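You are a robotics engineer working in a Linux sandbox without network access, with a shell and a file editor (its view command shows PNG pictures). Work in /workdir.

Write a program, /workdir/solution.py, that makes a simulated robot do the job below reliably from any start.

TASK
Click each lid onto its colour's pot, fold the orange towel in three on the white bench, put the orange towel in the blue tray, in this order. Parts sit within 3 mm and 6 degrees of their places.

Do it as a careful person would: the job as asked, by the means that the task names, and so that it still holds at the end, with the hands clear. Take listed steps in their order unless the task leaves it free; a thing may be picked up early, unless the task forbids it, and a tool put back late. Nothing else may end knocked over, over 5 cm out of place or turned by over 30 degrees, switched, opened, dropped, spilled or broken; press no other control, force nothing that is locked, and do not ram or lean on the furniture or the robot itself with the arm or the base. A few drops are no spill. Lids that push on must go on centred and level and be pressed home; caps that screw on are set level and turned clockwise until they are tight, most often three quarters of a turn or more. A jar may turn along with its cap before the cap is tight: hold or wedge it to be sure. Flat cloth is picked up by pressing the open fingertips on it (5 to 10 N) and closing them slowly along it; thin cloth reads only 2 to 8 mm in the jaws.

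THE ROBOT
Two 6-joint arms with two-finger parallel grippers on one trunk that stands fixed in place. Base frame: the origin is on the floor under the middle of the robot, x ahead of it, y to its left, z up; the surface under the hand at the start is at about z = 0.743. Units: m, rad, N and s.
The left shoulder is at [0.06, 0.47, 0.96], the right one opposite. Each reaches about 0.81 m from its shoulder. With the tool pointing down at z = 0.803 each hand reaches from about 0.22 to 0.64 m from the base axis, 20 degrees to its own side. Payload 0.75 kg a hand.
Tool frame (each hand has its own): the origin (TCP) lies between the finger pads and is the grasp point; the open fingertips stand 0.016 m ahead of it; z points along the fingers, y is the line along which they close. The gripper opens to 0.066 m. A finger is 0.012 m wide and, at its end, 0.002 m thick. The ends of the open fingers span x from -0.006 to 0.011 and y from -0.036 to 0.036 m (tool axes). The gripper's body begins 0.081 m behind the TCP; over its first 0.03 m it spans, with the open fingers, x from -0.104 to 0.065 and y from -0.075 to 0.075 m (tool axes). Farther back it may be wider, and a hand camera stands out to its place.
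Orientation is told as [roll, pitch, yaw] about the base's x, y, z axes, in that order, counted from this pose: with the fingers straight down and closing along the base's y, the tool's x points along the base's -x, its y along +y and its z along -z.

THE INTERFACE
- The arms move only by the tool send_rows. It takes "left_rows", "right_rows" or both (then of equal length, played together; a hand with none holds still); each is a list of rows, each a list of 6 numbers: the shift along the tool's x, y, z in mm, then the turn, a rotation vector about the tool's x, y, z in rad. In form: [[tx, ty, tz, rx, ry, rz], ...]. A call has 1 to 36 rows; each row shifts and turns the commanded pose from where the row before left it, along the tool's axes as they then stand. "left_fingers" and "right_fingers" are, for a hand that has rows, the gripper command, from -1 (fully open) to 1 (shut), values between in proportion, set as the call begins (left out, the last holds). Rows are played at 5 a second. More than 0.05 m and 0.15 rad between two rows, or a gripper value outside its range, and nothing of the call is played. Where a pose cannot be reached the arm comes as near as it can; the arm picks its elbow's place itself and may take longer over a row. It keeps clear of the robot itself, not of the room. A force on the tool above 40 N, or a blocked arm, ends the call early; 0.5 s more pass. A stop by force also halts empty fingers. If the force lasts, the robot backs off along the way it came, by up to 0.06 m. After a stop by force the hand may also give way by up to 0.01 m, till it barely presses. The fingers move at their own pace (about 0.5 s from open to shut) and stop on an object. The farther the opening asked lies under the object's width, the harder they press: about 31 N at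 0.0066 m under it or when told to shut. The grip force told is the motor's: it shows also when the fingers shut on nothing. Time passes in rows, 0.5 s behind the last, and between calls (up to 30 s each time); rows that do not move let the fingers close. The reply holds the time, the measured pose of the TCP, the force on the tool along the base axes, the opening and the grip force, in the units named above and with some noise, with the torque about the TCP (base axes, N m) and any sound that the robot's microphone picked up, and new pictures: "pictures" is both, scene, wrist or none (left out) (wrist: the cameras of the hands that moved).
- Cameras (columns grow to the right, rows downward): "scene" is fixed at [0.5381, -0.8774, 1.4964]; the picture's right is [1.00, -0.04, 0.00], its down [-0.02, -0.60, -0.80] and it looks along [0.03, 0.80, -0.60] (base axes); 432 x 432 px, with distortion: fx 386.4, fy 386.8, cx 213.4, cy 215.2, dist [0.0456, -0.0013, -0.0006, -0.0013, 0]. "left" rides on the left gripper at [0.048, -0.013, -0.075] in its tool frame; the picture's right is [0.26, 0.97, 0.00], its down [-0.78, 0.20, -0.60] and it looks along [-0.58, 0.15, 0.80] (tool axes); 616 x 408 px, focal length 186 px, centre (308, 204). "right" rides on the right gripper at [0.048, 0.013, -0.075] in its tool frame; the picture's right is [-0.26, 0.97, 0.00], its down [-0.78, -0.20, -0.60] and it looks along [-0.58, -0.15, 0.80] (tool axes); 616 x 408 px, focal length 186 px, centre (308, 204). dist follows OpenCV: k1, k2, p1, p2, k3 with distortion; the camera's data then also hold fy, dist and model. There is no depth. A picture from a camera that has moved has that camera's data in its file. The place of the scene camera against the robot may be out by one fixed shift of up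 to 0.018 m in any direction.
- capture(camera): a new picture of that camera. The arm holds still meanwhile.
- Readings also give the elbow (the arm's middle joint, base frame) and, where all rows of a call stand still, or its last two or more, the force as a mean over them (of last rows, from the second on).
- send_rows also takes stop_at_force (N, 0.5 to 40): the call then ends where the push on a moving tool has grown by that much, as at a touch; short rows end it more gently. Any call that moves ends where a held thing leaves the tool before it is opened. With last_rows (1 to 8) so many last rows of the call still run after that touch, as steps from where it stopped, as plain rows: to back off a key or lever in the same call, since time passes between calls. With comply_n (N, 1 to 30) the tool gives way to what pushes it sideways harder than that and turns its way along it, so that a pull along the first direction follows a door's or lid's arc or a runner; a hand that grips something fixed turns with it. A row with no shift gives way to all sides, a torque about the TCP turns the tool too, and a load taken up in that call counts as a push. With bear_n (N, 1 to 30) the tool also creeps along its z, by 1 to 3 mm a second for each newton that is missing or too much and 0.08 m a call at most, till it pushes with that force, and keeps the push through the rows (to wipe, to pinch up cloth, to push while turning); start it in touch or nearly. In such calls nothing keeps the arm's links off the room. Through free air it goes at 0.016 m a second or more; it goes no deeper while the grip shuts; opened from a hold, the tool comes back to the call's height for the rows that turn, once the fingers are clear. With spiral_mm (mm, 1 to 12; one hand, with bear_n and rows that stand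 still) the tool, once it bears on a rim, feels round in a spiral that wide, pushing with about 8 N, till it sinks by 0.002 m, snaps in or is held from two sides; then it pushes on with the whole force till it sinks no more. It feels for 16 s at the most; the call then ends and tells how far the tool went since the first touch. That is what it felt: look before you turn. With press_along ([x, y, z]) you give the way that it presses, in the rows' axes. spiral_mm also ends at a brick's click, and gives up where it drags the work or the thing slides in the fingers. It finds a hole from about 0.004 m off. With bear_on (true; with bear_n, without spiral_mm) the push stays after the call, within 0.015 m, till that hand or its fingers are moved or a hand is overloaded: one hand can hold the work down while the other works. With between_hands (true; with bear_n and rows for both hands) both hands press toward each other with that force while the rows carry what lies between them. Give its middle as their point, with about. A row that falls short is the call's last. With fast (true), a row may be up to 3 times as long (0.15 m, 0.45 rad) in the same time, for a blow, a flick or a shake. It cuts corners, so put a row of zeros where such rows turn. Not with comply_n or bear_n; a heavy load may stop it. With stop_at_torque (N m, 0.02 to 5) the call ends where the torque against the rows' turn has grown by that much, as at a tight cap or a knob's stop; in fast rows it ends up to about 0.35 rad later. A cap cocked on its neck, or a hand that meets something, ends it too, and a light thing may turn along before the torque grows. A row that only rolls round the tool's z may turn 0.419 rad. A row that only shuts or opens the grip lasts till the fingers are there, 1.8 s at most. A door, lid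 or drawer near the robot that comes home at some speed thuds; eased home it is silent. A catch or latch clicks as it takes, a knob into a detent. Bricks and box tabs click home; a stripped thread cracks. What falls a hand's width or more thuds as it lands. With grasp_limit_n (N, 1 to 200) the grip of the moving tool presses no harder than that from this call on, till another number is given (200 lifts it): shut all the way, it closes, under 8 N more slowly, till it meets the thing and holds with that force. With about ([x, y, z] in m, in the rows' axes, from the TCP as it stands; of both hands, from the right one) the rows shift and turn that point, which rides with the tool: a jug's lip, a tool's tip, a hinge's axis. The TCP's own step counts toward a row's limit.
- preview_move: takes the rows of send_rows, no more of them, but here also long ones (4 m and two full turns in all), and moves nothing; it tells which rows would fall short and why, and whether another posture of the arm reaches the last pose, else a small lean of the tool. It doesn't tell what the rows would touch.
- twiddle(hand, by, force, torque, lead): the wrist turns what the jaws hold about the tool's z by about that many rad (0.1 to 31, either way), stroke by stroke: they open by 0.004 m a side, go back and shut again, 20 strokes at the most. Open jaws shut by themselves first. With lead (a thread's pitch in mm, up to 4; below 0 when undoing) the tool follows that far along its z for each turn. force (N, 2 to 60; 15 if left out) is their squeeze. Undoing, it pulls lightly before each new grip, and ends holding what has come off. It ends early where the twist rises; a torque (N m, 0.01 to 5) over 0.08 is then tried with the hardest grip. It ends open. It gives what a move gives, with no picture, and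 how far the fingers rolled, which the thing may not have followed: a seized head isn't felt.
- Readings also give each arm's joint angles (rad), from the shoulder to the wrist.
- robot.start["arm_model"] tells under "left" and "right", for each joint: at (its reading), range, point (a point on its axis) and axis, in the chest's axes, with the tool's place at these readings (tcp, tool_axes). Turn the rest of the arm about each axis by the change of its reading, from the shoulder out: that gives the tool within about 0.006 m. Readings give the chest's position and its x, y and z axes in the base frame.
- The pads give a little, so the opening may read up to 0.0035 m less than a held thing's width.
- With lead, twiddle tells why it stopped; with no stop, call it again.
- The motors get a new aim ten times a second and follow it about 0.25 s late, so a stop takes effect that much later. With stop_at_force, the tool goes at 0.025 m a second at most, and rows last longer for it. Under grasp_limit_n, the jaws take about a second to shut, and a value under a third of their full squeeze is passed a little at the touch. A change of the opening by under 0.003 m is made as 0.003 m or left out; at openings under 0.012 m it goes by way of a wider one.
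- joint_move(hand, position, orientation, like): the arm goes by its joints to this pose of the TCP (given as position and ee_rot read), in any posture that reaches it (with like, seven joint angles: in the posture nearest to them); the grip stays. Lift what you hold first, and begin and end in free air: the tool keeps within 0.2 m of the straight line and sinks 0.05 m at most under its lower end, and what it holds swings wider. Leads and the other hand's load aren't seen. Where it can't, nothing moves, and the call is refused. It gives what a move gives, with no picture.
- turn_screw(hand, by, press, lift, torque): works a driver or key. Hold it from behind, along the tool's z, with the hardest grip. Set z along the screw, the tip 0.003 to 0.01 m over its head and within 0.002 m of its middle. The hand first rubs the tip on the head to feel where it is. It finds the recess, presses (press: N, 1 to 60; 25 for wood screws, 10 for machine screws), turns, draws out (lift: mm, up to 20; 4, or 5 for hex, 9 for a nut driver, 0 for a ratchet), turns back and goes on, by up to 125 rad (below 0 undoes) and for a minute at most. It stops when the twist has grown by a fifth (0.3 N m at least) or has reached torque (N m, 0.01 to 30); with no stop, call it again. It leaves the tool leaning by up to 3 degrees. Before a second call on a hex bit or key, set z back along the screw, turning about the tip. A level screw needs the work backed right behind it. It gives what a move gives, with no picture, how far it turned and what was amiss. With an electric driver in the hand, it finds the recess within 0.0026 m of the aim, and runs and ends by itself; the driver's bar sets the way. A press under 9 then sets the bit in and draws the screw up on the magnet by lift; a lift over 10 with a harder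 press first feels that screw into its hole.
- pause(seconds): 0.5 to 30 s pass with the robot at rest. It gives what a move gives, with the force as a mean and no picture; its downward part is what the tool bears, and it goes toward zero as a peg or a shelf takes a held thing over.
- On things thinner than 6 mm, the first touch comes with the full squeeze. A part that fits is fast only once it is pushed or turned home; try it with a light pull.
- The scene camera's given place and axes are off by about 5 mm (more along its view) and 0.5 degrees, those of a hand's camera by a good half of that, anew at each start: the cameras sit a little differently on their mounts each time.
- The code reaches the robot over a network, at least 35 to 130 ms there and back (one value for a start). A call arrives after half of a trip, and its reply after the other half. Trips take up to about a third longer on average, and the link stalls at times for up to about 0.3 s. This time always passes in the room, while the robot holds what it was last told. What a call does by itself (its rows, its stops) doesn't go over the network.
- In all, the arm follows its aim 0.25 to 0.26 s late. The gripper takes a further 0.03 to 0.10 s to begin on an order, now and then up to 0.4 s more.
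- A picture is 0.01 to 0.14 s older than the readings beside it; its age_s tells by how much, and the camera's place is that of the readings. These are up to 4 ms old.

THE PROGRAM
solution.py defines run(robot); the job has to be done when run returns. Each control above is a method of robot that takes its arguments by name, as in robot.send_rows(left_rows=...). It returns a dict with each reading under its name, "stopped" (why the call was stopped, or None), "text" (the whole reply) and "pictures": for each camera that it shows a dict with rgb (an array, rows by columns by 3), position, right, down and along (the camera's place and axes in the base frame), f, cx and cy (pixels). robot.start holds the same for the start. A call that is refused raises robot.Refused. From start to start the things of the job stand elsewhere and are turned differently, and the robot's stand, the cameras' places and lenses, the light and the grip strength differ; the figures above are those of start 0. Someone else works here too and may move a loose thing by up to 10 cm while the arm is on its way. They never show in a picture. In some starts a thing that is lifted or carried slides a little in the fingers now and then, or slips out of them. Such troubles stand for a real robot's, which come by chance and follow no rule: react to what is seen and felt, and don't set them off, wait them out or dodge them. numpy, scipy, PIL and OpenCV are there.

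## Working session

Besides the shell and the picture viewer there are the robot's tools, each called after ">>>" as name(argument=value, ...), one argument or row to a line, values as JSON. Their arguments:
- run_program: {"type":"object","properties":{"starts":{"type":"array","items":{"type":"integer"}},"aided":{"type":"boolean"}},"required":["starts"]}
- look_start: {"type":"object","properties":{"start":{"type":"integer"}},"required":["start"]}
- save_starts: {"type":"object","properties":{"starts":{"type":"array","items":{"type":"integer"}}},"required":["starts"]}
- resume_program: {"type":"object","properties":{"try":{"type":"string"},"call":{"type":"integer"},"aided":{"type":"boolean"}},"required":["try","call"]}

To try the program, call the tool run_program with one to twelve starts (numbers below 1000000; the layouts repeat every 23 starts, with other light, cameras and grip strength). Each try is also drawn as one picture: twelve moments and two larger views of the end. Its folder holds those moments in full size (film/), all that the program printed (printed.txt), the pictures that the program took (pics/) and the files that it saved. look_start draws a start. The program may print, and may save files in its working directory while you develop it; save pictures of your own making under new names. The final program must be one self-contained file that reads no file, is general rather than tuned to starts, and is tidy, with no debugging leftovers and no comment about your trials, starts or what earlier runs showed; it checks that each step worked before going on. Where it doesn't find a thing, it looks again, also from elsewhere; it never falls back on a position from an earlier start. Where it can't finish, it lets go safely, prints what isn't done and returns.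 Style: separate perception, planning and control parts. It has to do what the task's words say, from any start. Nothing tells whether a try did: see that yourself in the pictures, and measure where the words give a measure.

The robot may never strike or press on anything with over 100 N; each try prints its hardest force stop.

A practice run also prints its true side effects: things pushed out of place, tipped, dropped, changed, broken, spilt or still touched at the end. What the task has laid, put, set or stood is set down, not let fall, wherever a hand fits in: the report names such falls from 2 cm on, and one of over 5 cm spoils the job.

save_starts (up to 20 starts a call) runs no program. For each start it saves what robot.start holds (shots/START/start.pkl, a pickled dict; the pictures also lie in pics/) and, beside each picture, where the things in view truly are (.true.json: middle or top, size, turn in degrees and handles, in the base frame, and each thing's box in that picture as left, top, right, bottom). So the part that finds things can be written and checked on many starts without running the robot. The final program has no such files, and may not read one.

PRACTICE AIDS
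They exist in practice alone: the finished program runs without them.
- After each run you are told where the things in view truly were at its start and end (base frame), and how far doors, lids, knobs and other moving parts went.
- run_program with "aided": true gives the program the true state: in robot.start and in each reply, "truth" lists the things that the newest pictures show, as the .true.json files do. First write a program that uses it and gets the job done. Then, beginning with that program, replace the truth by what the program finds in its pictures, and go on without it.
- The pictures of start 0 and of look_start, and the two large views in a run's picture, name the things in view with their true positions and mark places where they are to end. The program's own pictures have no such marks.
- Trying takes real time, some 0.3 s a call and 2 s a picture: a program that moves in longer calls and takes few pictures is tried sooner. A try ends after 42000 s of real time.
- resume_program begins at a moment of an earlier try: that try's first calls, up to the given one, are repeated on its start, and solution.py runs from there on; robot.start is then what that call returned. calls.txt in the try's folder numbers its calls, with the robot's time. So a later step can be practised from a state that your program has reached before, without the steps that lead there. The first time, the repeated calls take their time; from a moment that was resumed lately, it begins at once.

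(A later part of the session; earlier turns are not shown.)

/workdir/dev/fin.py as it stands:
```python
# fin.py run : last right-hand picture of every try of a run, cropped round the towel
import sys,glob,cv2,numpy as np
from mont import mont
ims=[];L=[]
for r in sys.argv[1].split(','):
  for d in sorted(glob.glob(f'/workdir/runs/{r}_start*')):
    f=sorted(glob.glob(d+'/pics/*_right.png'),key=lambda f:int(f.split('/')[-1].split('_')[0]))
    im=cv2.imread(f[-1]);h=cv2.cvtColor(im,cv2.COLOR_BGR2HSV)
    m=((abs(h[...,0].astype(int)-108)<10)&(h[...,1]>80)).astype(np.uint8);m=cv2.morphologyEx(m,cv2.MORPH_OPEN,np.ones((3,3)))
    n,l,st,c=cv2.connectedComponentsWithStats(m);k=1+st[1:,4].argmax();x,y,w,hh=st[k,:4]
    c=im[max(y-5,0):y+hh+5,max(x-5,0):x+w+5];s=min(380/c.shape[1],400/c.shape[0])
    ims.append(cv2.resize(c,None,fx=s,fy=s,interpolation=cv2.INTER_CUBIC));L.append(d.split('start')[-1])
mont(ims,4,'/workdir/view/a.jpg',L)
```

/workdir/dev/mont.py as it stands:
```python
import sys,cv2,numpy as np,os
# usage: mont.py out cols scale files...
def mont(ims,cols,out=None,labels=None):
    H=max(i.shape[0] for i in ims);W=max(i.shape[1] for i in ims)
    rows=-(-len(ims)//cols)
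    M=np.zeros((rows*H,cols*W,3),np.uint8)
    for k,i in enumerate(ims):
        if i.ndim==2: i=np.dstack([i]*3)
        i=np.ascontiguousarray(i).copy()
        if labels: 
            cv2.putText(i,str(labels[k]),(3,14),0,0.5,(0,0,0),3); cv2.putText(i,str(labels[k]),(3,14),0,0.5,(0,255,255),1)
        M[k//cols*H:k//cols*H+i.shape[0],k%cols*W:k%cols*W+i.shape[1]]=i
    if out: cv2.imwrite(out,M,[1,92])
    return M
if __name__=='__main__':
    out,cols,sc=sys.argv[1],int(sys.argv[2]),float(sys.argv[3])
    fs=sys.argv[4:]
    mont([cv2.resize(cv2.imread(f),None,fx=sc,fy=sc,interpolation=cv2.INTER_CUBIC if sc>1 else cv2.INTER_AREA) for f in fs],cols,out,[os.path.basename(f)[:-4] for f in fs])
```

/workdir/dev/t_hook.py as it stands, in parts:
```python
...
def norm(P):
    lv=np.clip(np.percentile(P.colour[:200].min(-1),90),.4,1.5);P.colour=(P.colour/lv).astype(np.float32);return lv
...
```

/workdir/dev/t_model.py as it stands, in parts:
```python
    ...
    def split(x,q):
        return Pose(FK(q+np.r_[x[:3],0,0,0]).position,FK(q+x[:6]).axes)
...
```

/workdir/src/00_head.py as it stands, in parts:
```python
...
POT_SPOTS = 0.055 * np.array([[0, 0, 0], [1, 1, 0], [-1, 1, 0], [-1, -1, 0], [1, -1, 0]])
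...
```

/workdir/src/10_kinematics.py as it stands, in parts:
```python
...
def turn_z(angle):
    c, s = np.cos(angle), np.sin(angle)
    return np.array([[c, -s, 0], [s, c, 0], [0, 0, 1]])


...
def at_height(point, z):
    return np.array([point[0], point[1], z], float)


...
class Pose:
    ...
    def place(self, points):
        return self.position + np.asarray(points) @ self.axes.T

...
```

View /workdir/view/a.jpg

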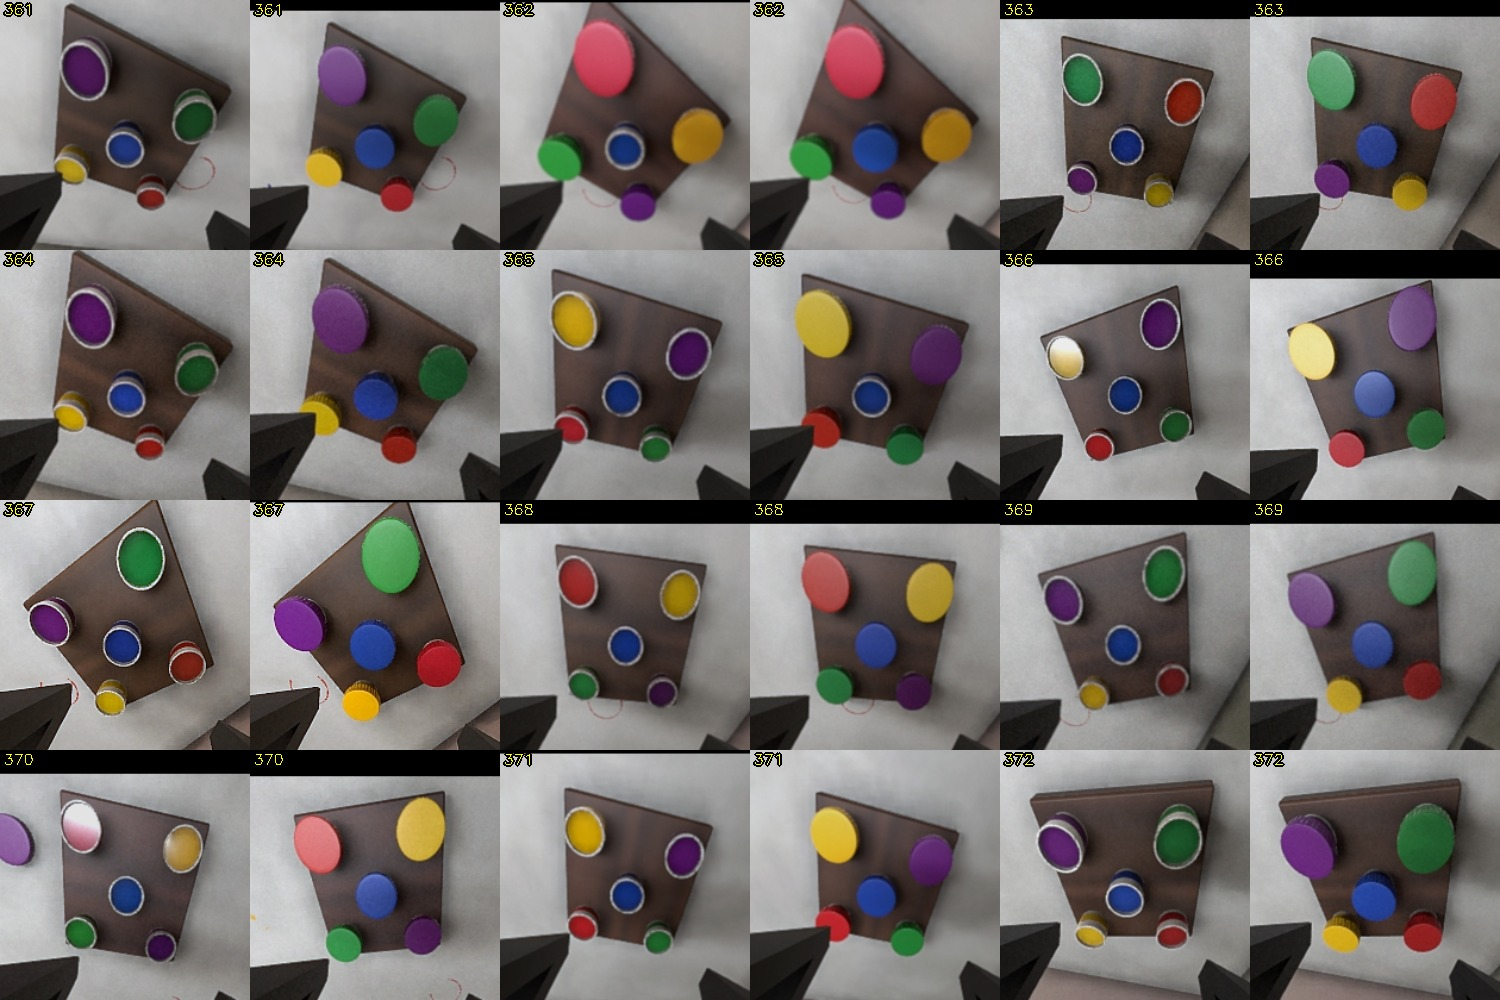

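View /workdir/runs/061_start367/film.png

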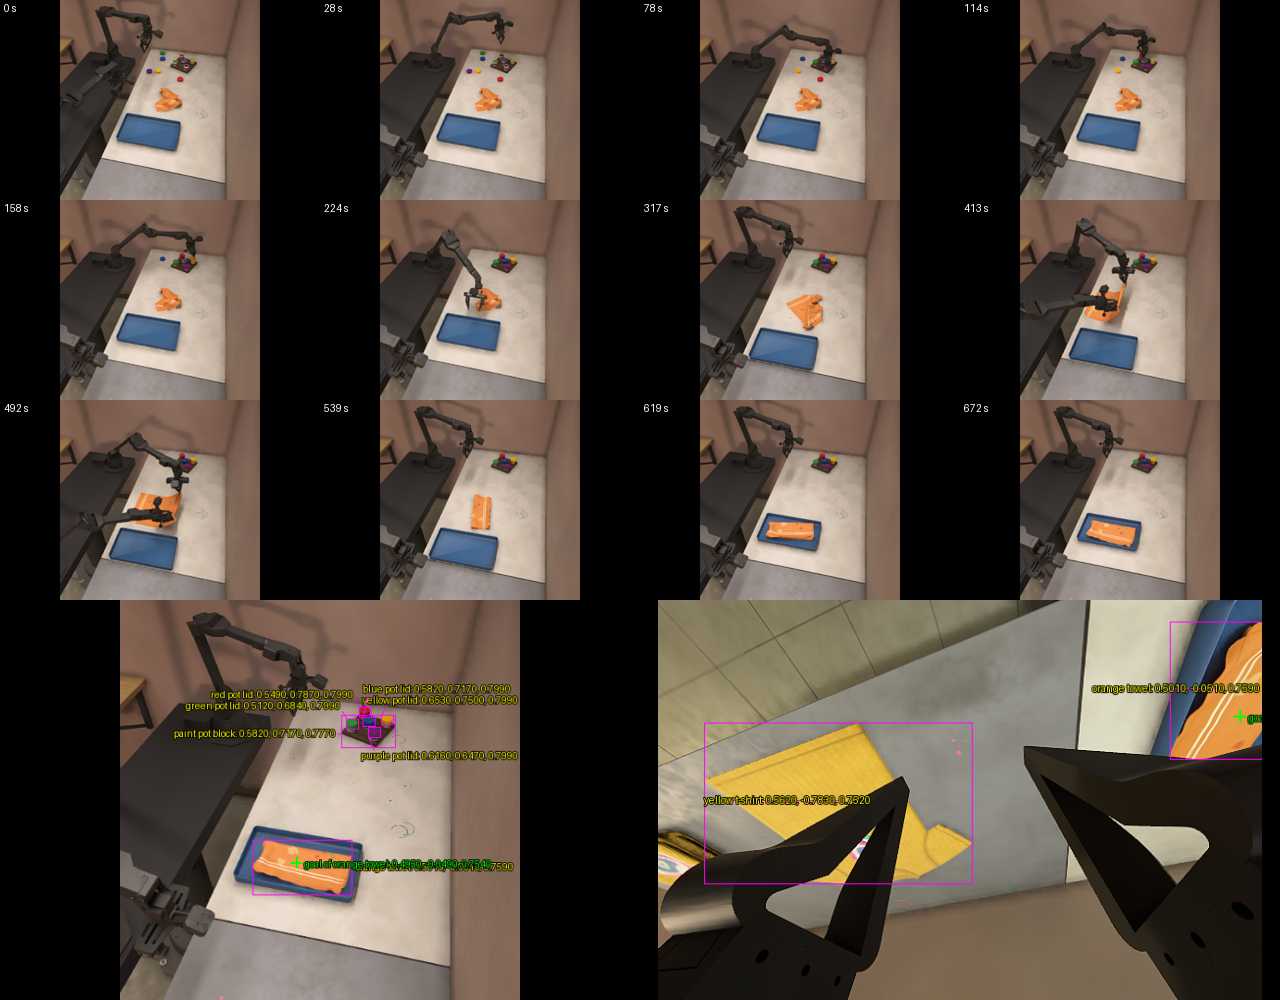

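>>> run_program(
  starts=[373,374,375,376,377,378,379,380,381,382,383,384],
)

```text
start 373: the program ran to its end; ended at 1890 s after 841 calls; force stops 0; side effects: none; picture: runs/062_start373/film.png
truly, at the start (base frame, m): paint pot block middle [0.616, 0.425, 0.774], turned 161.0 degrees; purple pot lid middle [0.556, 0.174, 0.755], turned 98.0 degrees; green pot lid middle [0.42, 0.333, 0.755], turned 150.0 degrees; yellow pot lid middle [0.309, 0.142, 0.755], turned -116.0 degrees; red pot lid middle [0.433, 0.142, 0.755], turned 125.0 degrees; blue pot lid middle [0.399, 0.439, 0.755], turned 117.0 degrees; orange towel middle [0.412, -0.048, 0.767], its own corners [[0.332, 0.0, 0.748], [0.48, 0.038, 0.748], [0.513, -0.063, 0.748], [0.364, -0.192, 0.749]], 28% lying open; white bench top [0.57, 0.001, 0.747], turned -97.0 degrees; blue tray top [0.407, -0.352, 0.751], turned -97.0 degrees; blue tray middle [0.407, -0.352, 0.765], turned -97.0 degrees
truly, at the end (base frame, m): paint pot block middle [0.616, 0.425, 0.774], turned 161.0 degrees; purple pot lid middle [0.65, 0.355, 0.796], turned 118.0 degrees; green pot lid middle [0.546, 0.391, 0.796], turned 164.0 degrees; yellow pot lid middle [0.686, 0.459, 0.796], turned -56.0 degrees; red pot lid middle [0.582, 0.495, 0.796], turned 164.0 degrees; blue pot lid middle [0.616, 0.425, 0.796], turned 127.0 degrees; orange towel middle [0.408, -0.355, 0.757], its own corners [[0.259, -0.4, 0.752], [0.523, -0.422, 0.776], [0.57, -0.332, 0.765], [0.309, -0.292, 0.753]], 36% lying open; white bench top [0.57, 0.001, 0.747], turned -97.0 degrees; blue tray top [0.407, -0.352, 0.751], turned -97.0 degrees; blue tray middle [0.407, -0.352, 0.765], turned -97.0 degrees

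start 374: the program ran to its end; ended at 0 s after 1 calls; force stops 0; side effects: none; picture: runs/062_start374/film.png
truly, at the start (base frame, m): paint pot block middle [0.725, -0.284, 0.775], turned -92.0 degrees; purple pot lid middle [0.704, 0.029, 0.756], turned -44.0 degrees; green pot lid middle [0.593, -0.138, 0.756], turned -71.0 degrees; yellow pot lid middle [0.447, -0.175, 0.756], turned -8.0 degrees; red pot lid middle [0.521, -0.303, 0.756], turned 83.0 degrees; blue pot lid middle [0.853, -0.12, 0.756], turned 19.0 degrees; orange towel middle [0.38, -0.408, 0.765], its own corners [[0.315, -0.331, 0.749], [0.458, -0.344, 0.749], [0.506, -0.468, 0.749], [0.264, -0.516, 0.749]], 33% lying open; white bench top [0.5, -0.488, 0.748], turned -141.0 degrees; blue tray top [0.137, -0.625, 0.752], turned -141.0 degrees; blue tray middle [0.137, -0.625, 0.765], turned -141.0 degrees
truly, at the end (base frame, m): paint pot block middle [0.725, -0.284, 0.775], turned -92.0 degrees; purple pot lid middle [0.704, 0.029, 0.756], turned -44.0 degrees; green pot lid middle [0.593, -0.138, 0.756], turned -71.0 degrees; yellow pot lid middle [0.447, -0.175, 0.756], turned -8.0 degrees; red pot lid middle [0.521, -0.303, 0.756], turned 83.0 degrees; blue pot lid middle [0.853, -0.12, 0.756], turned 19.0 degrees; orange towel middle [0.38, -0.408, 0.765], its own corners [[0.315, -0.331, 0.749], [0.458, -0.344, 0.749], [0.506, -0.468, 0.749], [0.264, -0.516, 0.749]], 33% lying open; white bench top [0.5, -0.488, 0.748], turned -141.0 degrees; blue tray top [0.137, -0.625, 0.752], turned -141.0 degrees; blue tray middle [0.137, -0.625, 0.765], turned -141.0 degrees
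Not done: click each lid onto its pot; fold the towel in three and put it in the tray (the bench stands too much askew for both arms to work on it).

start 375: the program ran to its end; ended at 514 s after 327 calls; force stops 0; side effects: none; picture: runs/062_start375/film.png
truly, at the start (base frame, m): paint pot block middle [0.717, 0.225, 0.777], turned -129.0 degrees; purple pot lid middle [0.37, 0.072, 0.758], turned 36.0 degrees; green pot lid middle [0.421, 0.551, 0.758], turned 118.0 degrees; yellow pot lid middle [0.544, 0.143, 0.758], turned -178.0 degrees; red pot lid middle [0.528, 0.332, 0.758], turned -169.0 degrees; blue pot lid middle [0.433, 0.431, 0.758], turned -3.0 degrees; orange towel middle [0.559, -0.036, 0.77], its own corners [[0.465, 0.013, 0.755], [0.552, 0.047, 0.778], [0.608, 0.005, 0.75], [0.517, -0.164, 0.751]], 24% lying open; blue tray top [0.441, -0.34, 0.754], turned -97.0 degrees; blue tray middle [0.441, -0.34, 0.767], turned -97.0 degrees
truly, at the end (base frame, m): paint pot block middle [0.69, 0.232, 0.777], turned -133.0 degrees; purple pot lid middle [0.768, 0.234, 0.799], turned 84.0 degrees; green pot lid middle [0.693, 0.154, 0.799], turned 78.0 degrees; yellow pot lid middle [0.688, 0.309, 0.799], turned -161.0 degrees; red pot lid middle [0.613, 0.229, 0.799], turned 180.0 degrees; blue pot lid middle [0.69, 0.232, 0.799], turned 27.0 degrees; orange towel middle [0.44, -0.352, 0.76], its own corners [[0.3, -0.304, 0.754], [0.584, -0.337, 0.756], [0.562, -0.456, 0.754], [0.3, -0.373, 0.775]], 36% lying open; white bench top [0.605, 0.013, 0.75], turned -97.0 degrees; blue tray top [0.441, -0.34, 0.754], turned -97.0 degrees; blue tray middle [0.441, -0.34, 0.767], turned -97.0 degrees

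start 376: the program ran to its end; ended at 444 s after 283 calls; force stops 0; side effects: none; picture: runs/062_start376/film.png
truly, at the start (base frame, m): paint pot block middle [0.637, 0.267, 0.764], turned -135.0 degrees; purple pot lid middle [0.498, 0.462, 0.745], turned -156.0 degrees; green pot lid middle [0.395, 0.451, 0.745], turned 72.0 degrees; yellow pot lid middle [0.407, 0.343, 0.745], turned -32.0 degrees; red pot lid middle [0.416, 0.175, 0.745], turned 88.0 degrees; blue pot lid middle [0.3, 0.323, 0.745], turned -46.0 degrees; orange towel middle [0.523, 0.07, 0.757], its own corners [[0.44, 0.087, 0.738], [0.505, 0.152, 0.764], [0.621, 0.097, 0.738], [0.505, -0.061, 0.739]], 25% lying open; white bench top [0.578, 0.048, 0.737], turned -92.0 degrees; blue tray top [0.447, -0.318, 0.741], turned -92.0 degrees; blue tray middle [0.447, -0.318, 0.755], turned -92.0 degrees
truly, at the end (base frame, m): paint pot block middle [0.638, 0.267, 0.764], turned -136.0 degrees; purple pot lid middle [0.716, 0.265, 0.786], turned -179.0 degrees; green pot lid middle [0.637, 0.189, 0.786], turned 106.0 degrees; yellow pot lid middle [0.639, 0.344, 0.786], turned -25.0 degrees; red pot lid middle [0.56, 0.268, 0.786], turned 105.0 degrees; blue pot lid middle [0.638, 0.267, 0.786], turned 10.0 degrees; orange towel middle [0.451, -0.325, 0.745], its own corners [[0.312, -0.282, 0.765], [0.588, -0.275, 0.757], [0.592, -0.383, 0.75], [0.305, -0.383, 0.751]], 34% lying open; white bench top [0.578, 0.048, 0.737], turned -92.0 degrees; blue tray top [0.447, -0.32, 0.741], turned -92.0 degrees; blue tray middle [0.447, -0.32, 0.755], turned -92.0 degrees

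start 377: the program ran to its end; ended at 578 s after 316 calls; force stops 0; side effects: none; picture: runs/062_start377/film.png
truly, at the start (base frame, m): paint pot block middle [0.591, 0.356, 0.769], turned 152.0 degrees; purple pot lid middle [0.445, 0.219, 0.75], turned -93.0 degrees; green pot lid middle [0.351, 0.441, 0.75], turned -81.0 degrees; yellow pot lid middle [0.369, 0.253, 0.75], turned 21.0 degrees; red pot lid middle [0.532, 0.171, 0.75], turned 166.0 degrees; blue pot lid middle [0.371, 0.123, 0.75], turned -160.0 degrees; orange towel middle [0.491, -0.066, 0.762], its own corners [[0.405, 0.013, 0.749], [0.567, 0.009, 0.743], [0.574, -0.083, 0.743], [0.412, -0.198, 0.744]], 28% lying open; white bench top [0.573, -0.026, 0.742], turned -96.0 degrees; blue tray top [0.414, -0.382, 0.746], turned -96.0 degrees
truly, at the end (base frame, m): paint pot block middle [0.591, 0.356, 0.769], turned 152.0 degrees; purple pot lid middle [0.614, 0.282, 0.792], turned -80.0 degrees; green pot lid middle [0.517, 0.333, 0.792], turned -91.0 degrees; yellow pot lid middle [0.666, 0.379, 0.792], turned 46.0 degrees; red pot lid middle [0.569, 0.43, 0.792], turned -152.0 degrees; blue pot lid middle [0.591, 0.356, 0.792], turned -125.0 degrees; orange towel middle [0.419, -0.381, 0.751], its own corners [[0.269, -0.414, 0.773], [0.551, -0.431, 0.777], [0.573, -0.336, 0.753], [0.316, -0.332, 0.762]], 34% lying open; white bench top [0.573, -0.026, 0.742], turned -96.0 degrees; blue tray top [0.414, -0.382, 0.746], turned -96.0 degrees; blue tray middle [0.414, -0.382, 0.76], turned -96.0 degrees

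start 378: the program ran to its end; ended at 1152 s after 568 calls; force stops 1, the hardest at 40 N; side effects: none; picture: runs/062_start378/film.png
truly, at the start (base frame, m): paint pot block middle [0.61, 0.273, 0.759], turned -174.0 degrees; purple pot lid middle [0.315, 0.451, 0.74], turned 136.0 degrees; green pot lid middle [0.437, 0.494, 0.74], turned -144.0 degrees; yellow pot lid middle [0.318, 0.134, 0.74], turned -15.0 degrees; red pot lid middle [0.41, 0.238, 0.74], turned 157.0 degrees; blue pot lid middle [0.291, 0.295, 0.74], turned 137.0 degrees; orange towel middle [0.462, -0.019, 0.752], its own corners [[0.37, -0.014, 0.732], [0.481, 0.078, 0.732], [0.536, 0.016, 0.732], [0.443, -0.166, 0.734]], 28% lying open; white bench top [0.571, 0.039, 0.732], turned -92.0 degrees; blue tray top [0.435, -0.326, 0.736], turned -92.0 degrees
truly, at the end (base frame, m): paint pot block middle [0.616, 0.271, 0.759], turned -174.0 degrees; purple pot lid middle [0.677, 0.222, 0.781], turned 162.0 degrees; green pot lid middle [0.567, 0.21, 0.781], turned -178.0 degrees; yellow pot lid middle [0.664, 0.331, 0.781], turned 24.0 degrees; red pot lid middle [0.555, 0.319, 0.781], turned 173.0 degrees; blue pot lid middle [0.616, 0.271, 0.781], turned 152.0 degrees; orange towel middle [0.434, -0.325, 0.74], its own corners [[0.294, -0.274, 0.741], [0.578, -0.283, 0.738], [0.573, -0.4, 0.742], [0.3, -0.372, 0.747]], 36% lying open; white bench top [0.571, 0.039, 0.732], turned -92.0 degrees; blue tray top [0.435, -0.326, 0.736], turned -92.0 degrees; blue tray middle [0.435, -0.326, 0.749], turned -92.0 degrees

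start 379: the program ran to its end; ended at 1753 s after 764 calls; force stops 1, the hardest at 45 N; side effects: none; picture: runs/062_start379/film.png
truly, at the start (base frame, m): paint pot block middle [0.645, 0.419, 0.775], turned -58.0 degrees; purple pot lid middle [0.35, 0.256, 0.756], turned 99.0 degrees; green pot lid middle [0.466, 0.391, 0.756], turned 35.0 degrees; yellow pot lid middle [0.385, 0.491, 0.756], turned 94.0 degrees; red pot lid middle [0.522, 0.12, 0.756], turned 18.0 degrees; blue pot lid middle [0.428, 0.272, 0.756], turned 86.0 degrees; orange towel middle [0.503, -0.055, 0.767], its own corners [[0.409, -0.039, 0.749], [0.475, 0.02, 0.767], [0.58, -0.021, 0.749], [0.466, -0.206, 0.773]], 26% lying open; white bench top [0.574, -0.013, 0.748], turned -97.0 degrees; blue tray top [0.412, -0.366, 0.752], turned -97.0 degrees; blue tray middle [0.412, -0.366, 0.765], turned -97.0 degrees
truly, at the end (base frame, m): paint pot block middle [0.653, 0.418, 0.775], turned -59.0 degrees; purple pot lid middle [0.672, 0.494, 0.797], turned 137.0 degrees; green pot lid middle [0.728, 0.399, 0.797], turned 88.0 degrees; yellow pot lid middle [0.577, 0.438, 0.797], turned 84.0 degrees; red pot lid middle [0.633, 0.343, 0.797], turned 39.0 degrees; blue pot lid middle [0.653, 0.418, 0.797], turned 110.0 degrees; orange towel middle [0.413, -0.363, 0.758], its own corners [[0.259, -0.411, 0.77], [0.538, -0.424, 0.771], [0.566, -0.313, 0.764], [0.297, -0.325, 0.76]], 33% lying open; white bench top [0.574, -0.013, 0.748], turned -97.0 degrees; blue tray top [0.412, -0.366, 0.752], turned -97.0 degrees; blue tray middle [0.412, -0.366, 0.765], turned -97.0 degrees

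start 380: the program ran to its end; ended at 869 s after 434 calls; force stops 0; side effects: none; picture: runs/062_start380/film.png
truly, at the start (base frame, m): paint pot block middle [0.594, 0.399, 0.771], turned 12.0 degrees; purple pot lid middle [0.427, 0.217, 0.752], turned 35.0 degrees; green pot lid middle [0.416, 0.434, 0.752], turned 65.0 degrees; yellow pot lid middle [0.4, 0.015, 0.752], turned 119.0 degrees; red pot lid middle [0.633, 0.181, 0.752], turned 166.0 degrees; blue pot lid middle [0.428, 0.342, 0.752], turned 90.0 degrees; orange towel middle [0.593, -0.079, 0.765], its own corners [[0.531, -0.017, 0.745], [0.617, 0.007, 0.773], [0.669, -0.109, 0.745], [0.535, -0.177, 0.768]], 23% lying open; white bench top [0.663, -0.021, 0.744], turned -95.0 degrees; blue tray top [0.513, -0.38, 0.748], turned -95.0 degrees; blue tray middle [0.513, -0.38, 0.762], turned -95.0 degrees
truly, at the end (base frame, m): paint pot block middle [0.597, 0.398, 0.771], turned 12.0 degrees; purple pot lid middle [0.532, 0.44, 0.793], turned 66.0 degrees; green pot lid middle [0.64, 0.463, 0.793], turned 87.0 degrees; yellow pot lid middle [0.555, 0.333, 0.793], turned 157.0 degrees; red pot lid middle [0.662, 0.355, 0.793], turned -179.0 degrees; blue pot lid middle [0.597, 0.398, 0.793], turned 101.0 degrees; orange towel middle [0.514, -0.386, 0.754], its own corners [[0.364, -0.361, 0.75], [0.632, -0.343, 0.766], [0.651, -0.465, 0.749], [0.384, -0.425, 0.77]], 36% lying open; white bench top [0.663, -0.021, 0.744], turned -95.0 degrees; blue tray top [0.513, -0.38, 0.748], turned -95.0 degrees; blue tray middle [0.513, -0.38, 0.762], turned -95.0 degrees

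start 381: the program ran to its end; ended at 439 s after 282 calls; force stops 0; side effects: none; picture: runs/062_start381/film.png
truly, at the start (base frame, m): paint pot block middle [0.612, 0.447, 0.772], turned 90.0 degrees; purple pot lid middle [0.389, 0.53, 0.753], turned 108.0 degrees; green pot lid middle [0.386, 0.403, 0.753], turned -174.0 degrees; yellow pot lid middle [0.389, 0.633, 0.753], turned -38.0 degrees; red pot lid middle [0.449, 0.264, 0.753], turned -36.0 degrees; blue pot lid middle [0.39, 0.178, 0.753], turned 13.0 degrees; orange towel middle [0.555, 0.093, 0.768], its own corners [[0.452, 0.107, 0.75], [0.526, 0.163, 0.773], [0.636, 0.097, 0.746], [0.511, -0.047, 0.747]], 25% lying open; blue tray top [0.436, -0.249, 0.749], turned -96.0 degrees; blue tray middle [0.436, -0.249, 0.763], turned -96.0 degrees
truly, at the end (base frame, m): paint pot block middle [0.621, 0.448, 0.772], turned 89.0 degrees; purple pot lid middle [0.565, 0.393, 0.794], turned 87.0 degrees; green pot lid middle [0.566, 0.503, 0.794], turned -129.0 degrees; yellow pot lid middle [0.675, 0.392, 0.794], turned -72.0 degrees; red pot lid middle [0.676, 0.502, 0.794], turned -6.0 degrees; blue pot lid middle [0.621, 0.448, 0.794], turned 53.0 degrees; orange towel middle [0.441, -0.249, 0.754], its own corners [[0.309, -0.184, 0.755], [0.586, -0.213, 0.753], [0.569, -0.323, 0.763], [0.294, -0.27, 0.776]], 34% lying open; white bench top [0.593, 0.107, 0.745], turned -96.0 degrees; blue tray top [0.436, -0.249, 0.749], turned -96.0 degrees; blue tray middle [0.436, -0.249, 0.763], turned -96.0 degrees

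start 382: the program ran to its end; ended at 462 s after 278 calls; force stops 0; side effects: none; picture: runs/062_start382/film.png
truly, at the start (base frame, m): paint pot block middle [0.617, 0.424, 0.76], turned 118.0 degrees; purple pot lid middle [0.427, 0.362, 0.741], turned -164.0 degrees; green pot lid middle [0.313, 0.559, 0.741], turned 63.0 degrees; yellow pot lid middle [0.278, 0.185, 0.741], turned 43.0 degrees; red pot lid middle [0.495, 0.213, 0.741], turned 28.0 degrees; blue pot lid middle [0.33, 0.27, 0.741], turned 6.0 degrees; orange towel middle [0.448, 0.033, 0.751], its own corners [[0.365, 0.039, 0.733], [0.481, 0.131, 0.733], [0.535, 0.06, 0.733], [0.418, -0.109, 0.733]], 28% lying open; white bench top [0.565, 0.056, 0.733], turned -90.0 degrees; blue tray top [0.442, -0.313, 0.737], turned -90.0 degrees; blue tray middle [0.442, -0.313, 0.75], turned -90.0 degrees
truly, at the end (base frame, m): paint pot block middle [0.618, 0.424, 0.76], turned 118.0 degrees; purple pot lid middle [0.596, 0.349, 0.782], turned -165.0 degrees; green pot lid middle [0.544, 0.446, 0.782], turned 40.0 degrees; yellow pot lid middle [0.693, 0.401, 0.782], turned 136.0 degrees; red pot lid middle [0.641, 0.498, 0.782], turned 62.0 degrees; blue pot lid middle [0.618, 0.424, 0.782], turned 37.0 degrees; orange towel middle [0.44, -0.316, 0.742], its own corners [[0.298, -0.285, 0.739], [0.579, -0.255, 0.739], [0.584, -0.376, 0.742], [0.296, -0.371, 0.757]], 34% lying open; white bench top [0.565, 0.056, 0.733], turned -90.0 degrees; blue tray top [0.442, -0.313, 0.737], turned -90.0 degrees; blue tray middle [0.442, -0.313, 0.75], turned -90.0 degrees

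start 383: the program ran to its end; ended at 405 s after 248 calls; force stops 0; side effects: none; picture: runs/062_start383/film.png
truly, at the start (base frame, m): paint pot block middle [0.652, 0.396, 0.773], turned -88.0 degrees; purple pot lid middle [0.553, 0.233, 0.754], turned 43.0 degrees; green pot lid middle [0.516, 0.5, 0.754], turned -170.0 degrees; yellow pot lid middle [0.607, 0.144, 0.754], turned -163.0 degrees; red pot lid middle [0.407, 0.154, 0.754], turned 180.0 degrees; blue pot lid middle [0.364, 0.589, 0.754], turned -126.0 degrees; orange towel middle [0.466, -0.015, 0.765], its own corners [[0.37, 0.037, 0.759], [0.531, 0.054, 0.747], [0.546, -0.015, 0.747], [0.401, -0.138, 0.748]], 28% lying open; white bench top [0.587, 0.017, 0.746], turned -96.0 degrees; blue tray top [0.432, -0.34, 0.75], turned -96.0 degrees
truly, at the end (base frame, m): paint pot block middle [0.662, 0.394, 0.773], turned -87.0 degrees; purple pot lid middle [0.714, 0.452, 0.795], turned 66.0 degrees; green pot lid middle [0.72, 0.342, 0.795], turned -155.0 degrees; yellow pot lid middle [0.604, 0.445, 0.795], turned -132.0 degrees; red pot lid middle [0.611, 0.335, 0.795], turned -150.0 degrees; blue pot lid middle [0.662, 0.394, 0.795], turned 146.0 degrees; orange towel middle [0.426, -0.35, 0.754], its own corners [[0.295, -0.291, 0.755], [0.566, -0.318, 0.752], [0.558, -0.441, 0.756], [0.288, -0.38, 0.757]], 35% lying open; white bench top [0.587, 0.017, 0.746], turned -96.0 degrees; blue tray top [0.432, -0.34, 0.75], turned -96.0 degrees; blue tray middle [0.432, -0.34, 0.763], turned -96.0 degrees

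start 384: the program ran to its end; ended at 1597 s after 772 calls; force stops 0; side effects: none; picture: runs/062_start384/film.png
truly, at the start (base frame, m): paint pot block middle [0.665, 0.34, 0.767], turned 72.0 degrees; purple pot lid middle [0.447, 0.333, 0.748], turned -172.0 degrees; green pot lid middle [0.376, 0.488, 0.748], turned -89.0 degrees; yellow pot lid middle [0.305, 0.178, 0.748], turned -7.0 degrees; red pot lid middle [0.439, 0.205, 0.748], turned 40.0 degrees; blue pot lid middle [0.461, 0.461, 0.748], turned 88.0 degrees; orange towel middle [0.433, 0.044, 0.759], its own corners [[0.346, 0.049, 0.741], [0.46, 0.143, 0.741], [0.52, 0.077, 0.741], [0.426, -0.099, 0.742]], 29% lying open; white bench top [0.584, 0.079, 0.74], turned -92.0 degrees; blue tray top [0.453, -0.287, 0.744], turned -92.0 degrees; blue tray middle [0.453, -0.287, 0.757], turned -92.0 degrees
truly, at the end (base frame, m): paint pot block middle [0.687, 0.336, 0.767], turned 70.0 degrees; purple pot lid middle [0.616, 0.302, 0.789], turned -175.0 degrees; green pot lid middle [0.653, 0.406, 0.789], turned -99.0 degrees; yellow pot lid middle [0.72, 0.265, 0.789], turned 64.0 degrees; red pot lid middle [0.757, 0.369, 0.789], turned 96.0 degrees; blue pot lid middle [0.687, 0.336, 0.789], turned 107.0 degrees; orange towel middle [0.461, -0.302, 0.748], its own corners [[0.318, -0.255, 0.755], [0.6, -0.256, 0.747], [0.604, -0.37, 0.751], [0.319, -0.353, 0.765]], 35% lying open; white bench top [0.584, 0.079, 0.74], turned -92.0 degrees; blue tray top [0.453, -0.287, 0.744], turned -92.0 degrees; blue tray middle [0.453, -0.287, 0.757], turned -92.0 degrees
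```

```bash
cd /workdir/dev; python fin.py 062 2>&1 | tail -3; python - <<'E'
import numpy as np
for s in ([.06,-.47,.96],[.06,.47,.96]): print('374 blue lid from shoulder',np.linalg.norm(np.array([.853,-.12,.756])-s).round(3))
E
cd .. && cmp solution.py runs/062_start384/solution.py && echo same; python dev/lint.py; grep -nE "open\(|pickle|truth|print\(" solution.py
```

```text
374 blue lid from shoulder 0.89
374 blue lid from shoulder 1.009
same
2252:        print(f"Not done: {'; '.join(name for name, _ in steps)} ({trouble}).")
```

View /workdir/view/a.jpg

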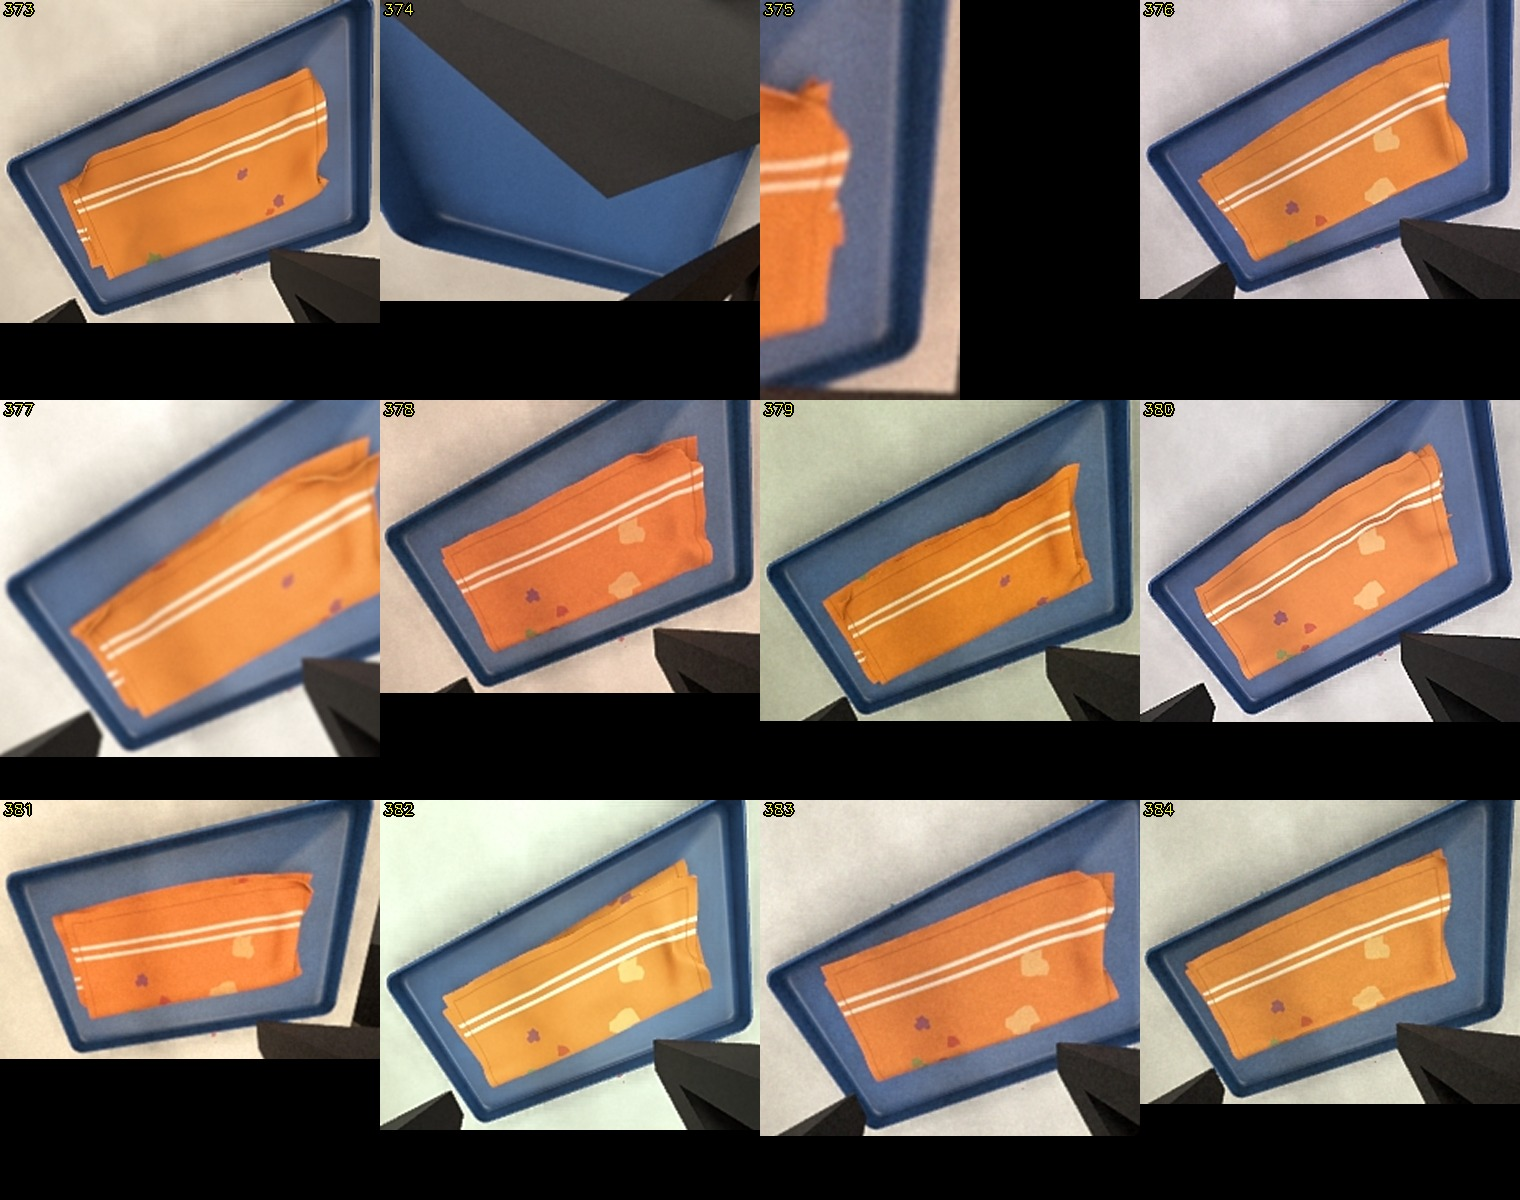

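```bash
cd /workdir/dev && python - <<'E'
from lib import *
D={361:(.748,(.668,.34),71,[(.598,.306,.797),(.634,.41,.797),(.702,.27,.797),(.738,.374,.797),(.668,.34,.797)]),
373:(.747,(.616,.425),161,[(.65,.355,.796),(.546,.391,.796),(.686,.459,.796),(.582,.495,.796),(.616,.425,.796)]),
375:(.75,(.69,.232),-133,[(.768,.234,.799),(.693,.154,.799),(.688,.309,.799),(.613,.229,.799),(.69,.232,.799)]),
376:(.737,(.638,.267),-136,[(.716,.265,.786),(.637,.189,.786),(.639,.344,.786),(.56,.268,.786),(.638,.267,.786)]),
377:(.742,(.591,.356),152,[(.614,.282,.792),(.517,.333,.792),(.666,.379,.792),(.569,.43,.792),(.591,.356,.792)]),
378:(.732,(.616,.271),-174,[(.677,.222,.781),(.567,.21,.781),(.664,.331,.781),(.555,.319,.781),(.616,.271,.781)]),
379:(.748,(.653,.418),-59,[(.672,.494,.797),(.728,.399,.797),(.577,.438,.797),(.633,.343,.797),(.653,.418,.797)]),
380:(.744,(.597,.398),12,[(.532,.44,.793),(.64,.463,.793),(.555,.333,.793),(.662,.355,.793),(.597,.398,.793)]),
381:(.745,(.621,.448),89,[(.565,.393,.794),(.566,.503,.794),(.675,.392,.794),(.676,.502,.794),(.621,.448,.794)]),
382:(.733,(.618,.424),118,[(.596,.349,.782),(.544,.446,.782),(.693,.401,.782),(.641,.498,.782),(.618,.424,.782)]),
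383:(.746,(.662,.394),-87,[(.714,.452,.795),(.72,.342,.795),(.604,.445,.795),(.611,.335,.795),(.662,.394,.795)]),
384:(.74,(.687,.336),70,[(.616,.302,.789),(.653,.406,.789),(.72,.265,.789),(.757,.369,.789),(.687,.336,.789)]),
362:(.743,(.646,.458),-111,[(.717,.49,.792),(.678,.387,.792),(.614,.529,.792),(.575,.427,.792),(.646,.458,.792)])}
for s,(z,c,yaw,L) in D.items():
    S=Pose(at_height(c,z+.0492),turn_z(np.radians(yaw))).place(POT_SPOTS);E=np.linalg.norm(np.array(L)[:,None]-S,axis=-1)
    print(s,'pots',E.argmin(1),'worst mm',(E.min(1).max()*1000).round(1))
ims=[];lab=[]
for d in ('062_start375','061_start365','061_start370','062_start373','062_start379'):
    F=sorted(glob.glob(f'/workdir/runs/{d}/pics/*_scene.png'),key=lambda p:int(os.path.basename(p).split('_')[0]))[3:]
    n=8 if '375' in d else 16 if '365' in d else 8
    for k in np.linspace(0,len(F)-1,n).round().astype(int): ims.append(cv2.resize(cv2.imread(F[k])[90:400,60:370],(220,220),interpolation=cv2.INTER_AREA));lab.append(d[-3:]+' '+os.path.basename(F[k]).split('_')[0])
mont(ims,8,'/workdir/view/a.jpg',lab)
E
```

```text
361 pots [2 1 3 4 0] worst mm 0.2
373 pots [2 1 3 4 0] worst mm 0.2
375 pots [2 1 3 4 0] worst mm 1.0
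376 pots [2 1 3 4 0] worst mm 0.9
377 pots [2 1 3 4 0] worst mm 1.2
378 pots [2 1 3 4 0] worst mm 1.1
379 pots [2 1 3 4 0] worst mm 1.3
380 pots [2 1 3 4 0] worst mm 0.7
381 pots [2 1 3 4 0] worst mm 1.4
382 pots [2 1 3 4 0] worst mm 1.0
383 pots [2 1 3 4 0] worst mm 1.6
384 pots [2 1 3 4 0] worst mm 1.3
362 pots [2 1 3 4 0] worst mm 0.7
```

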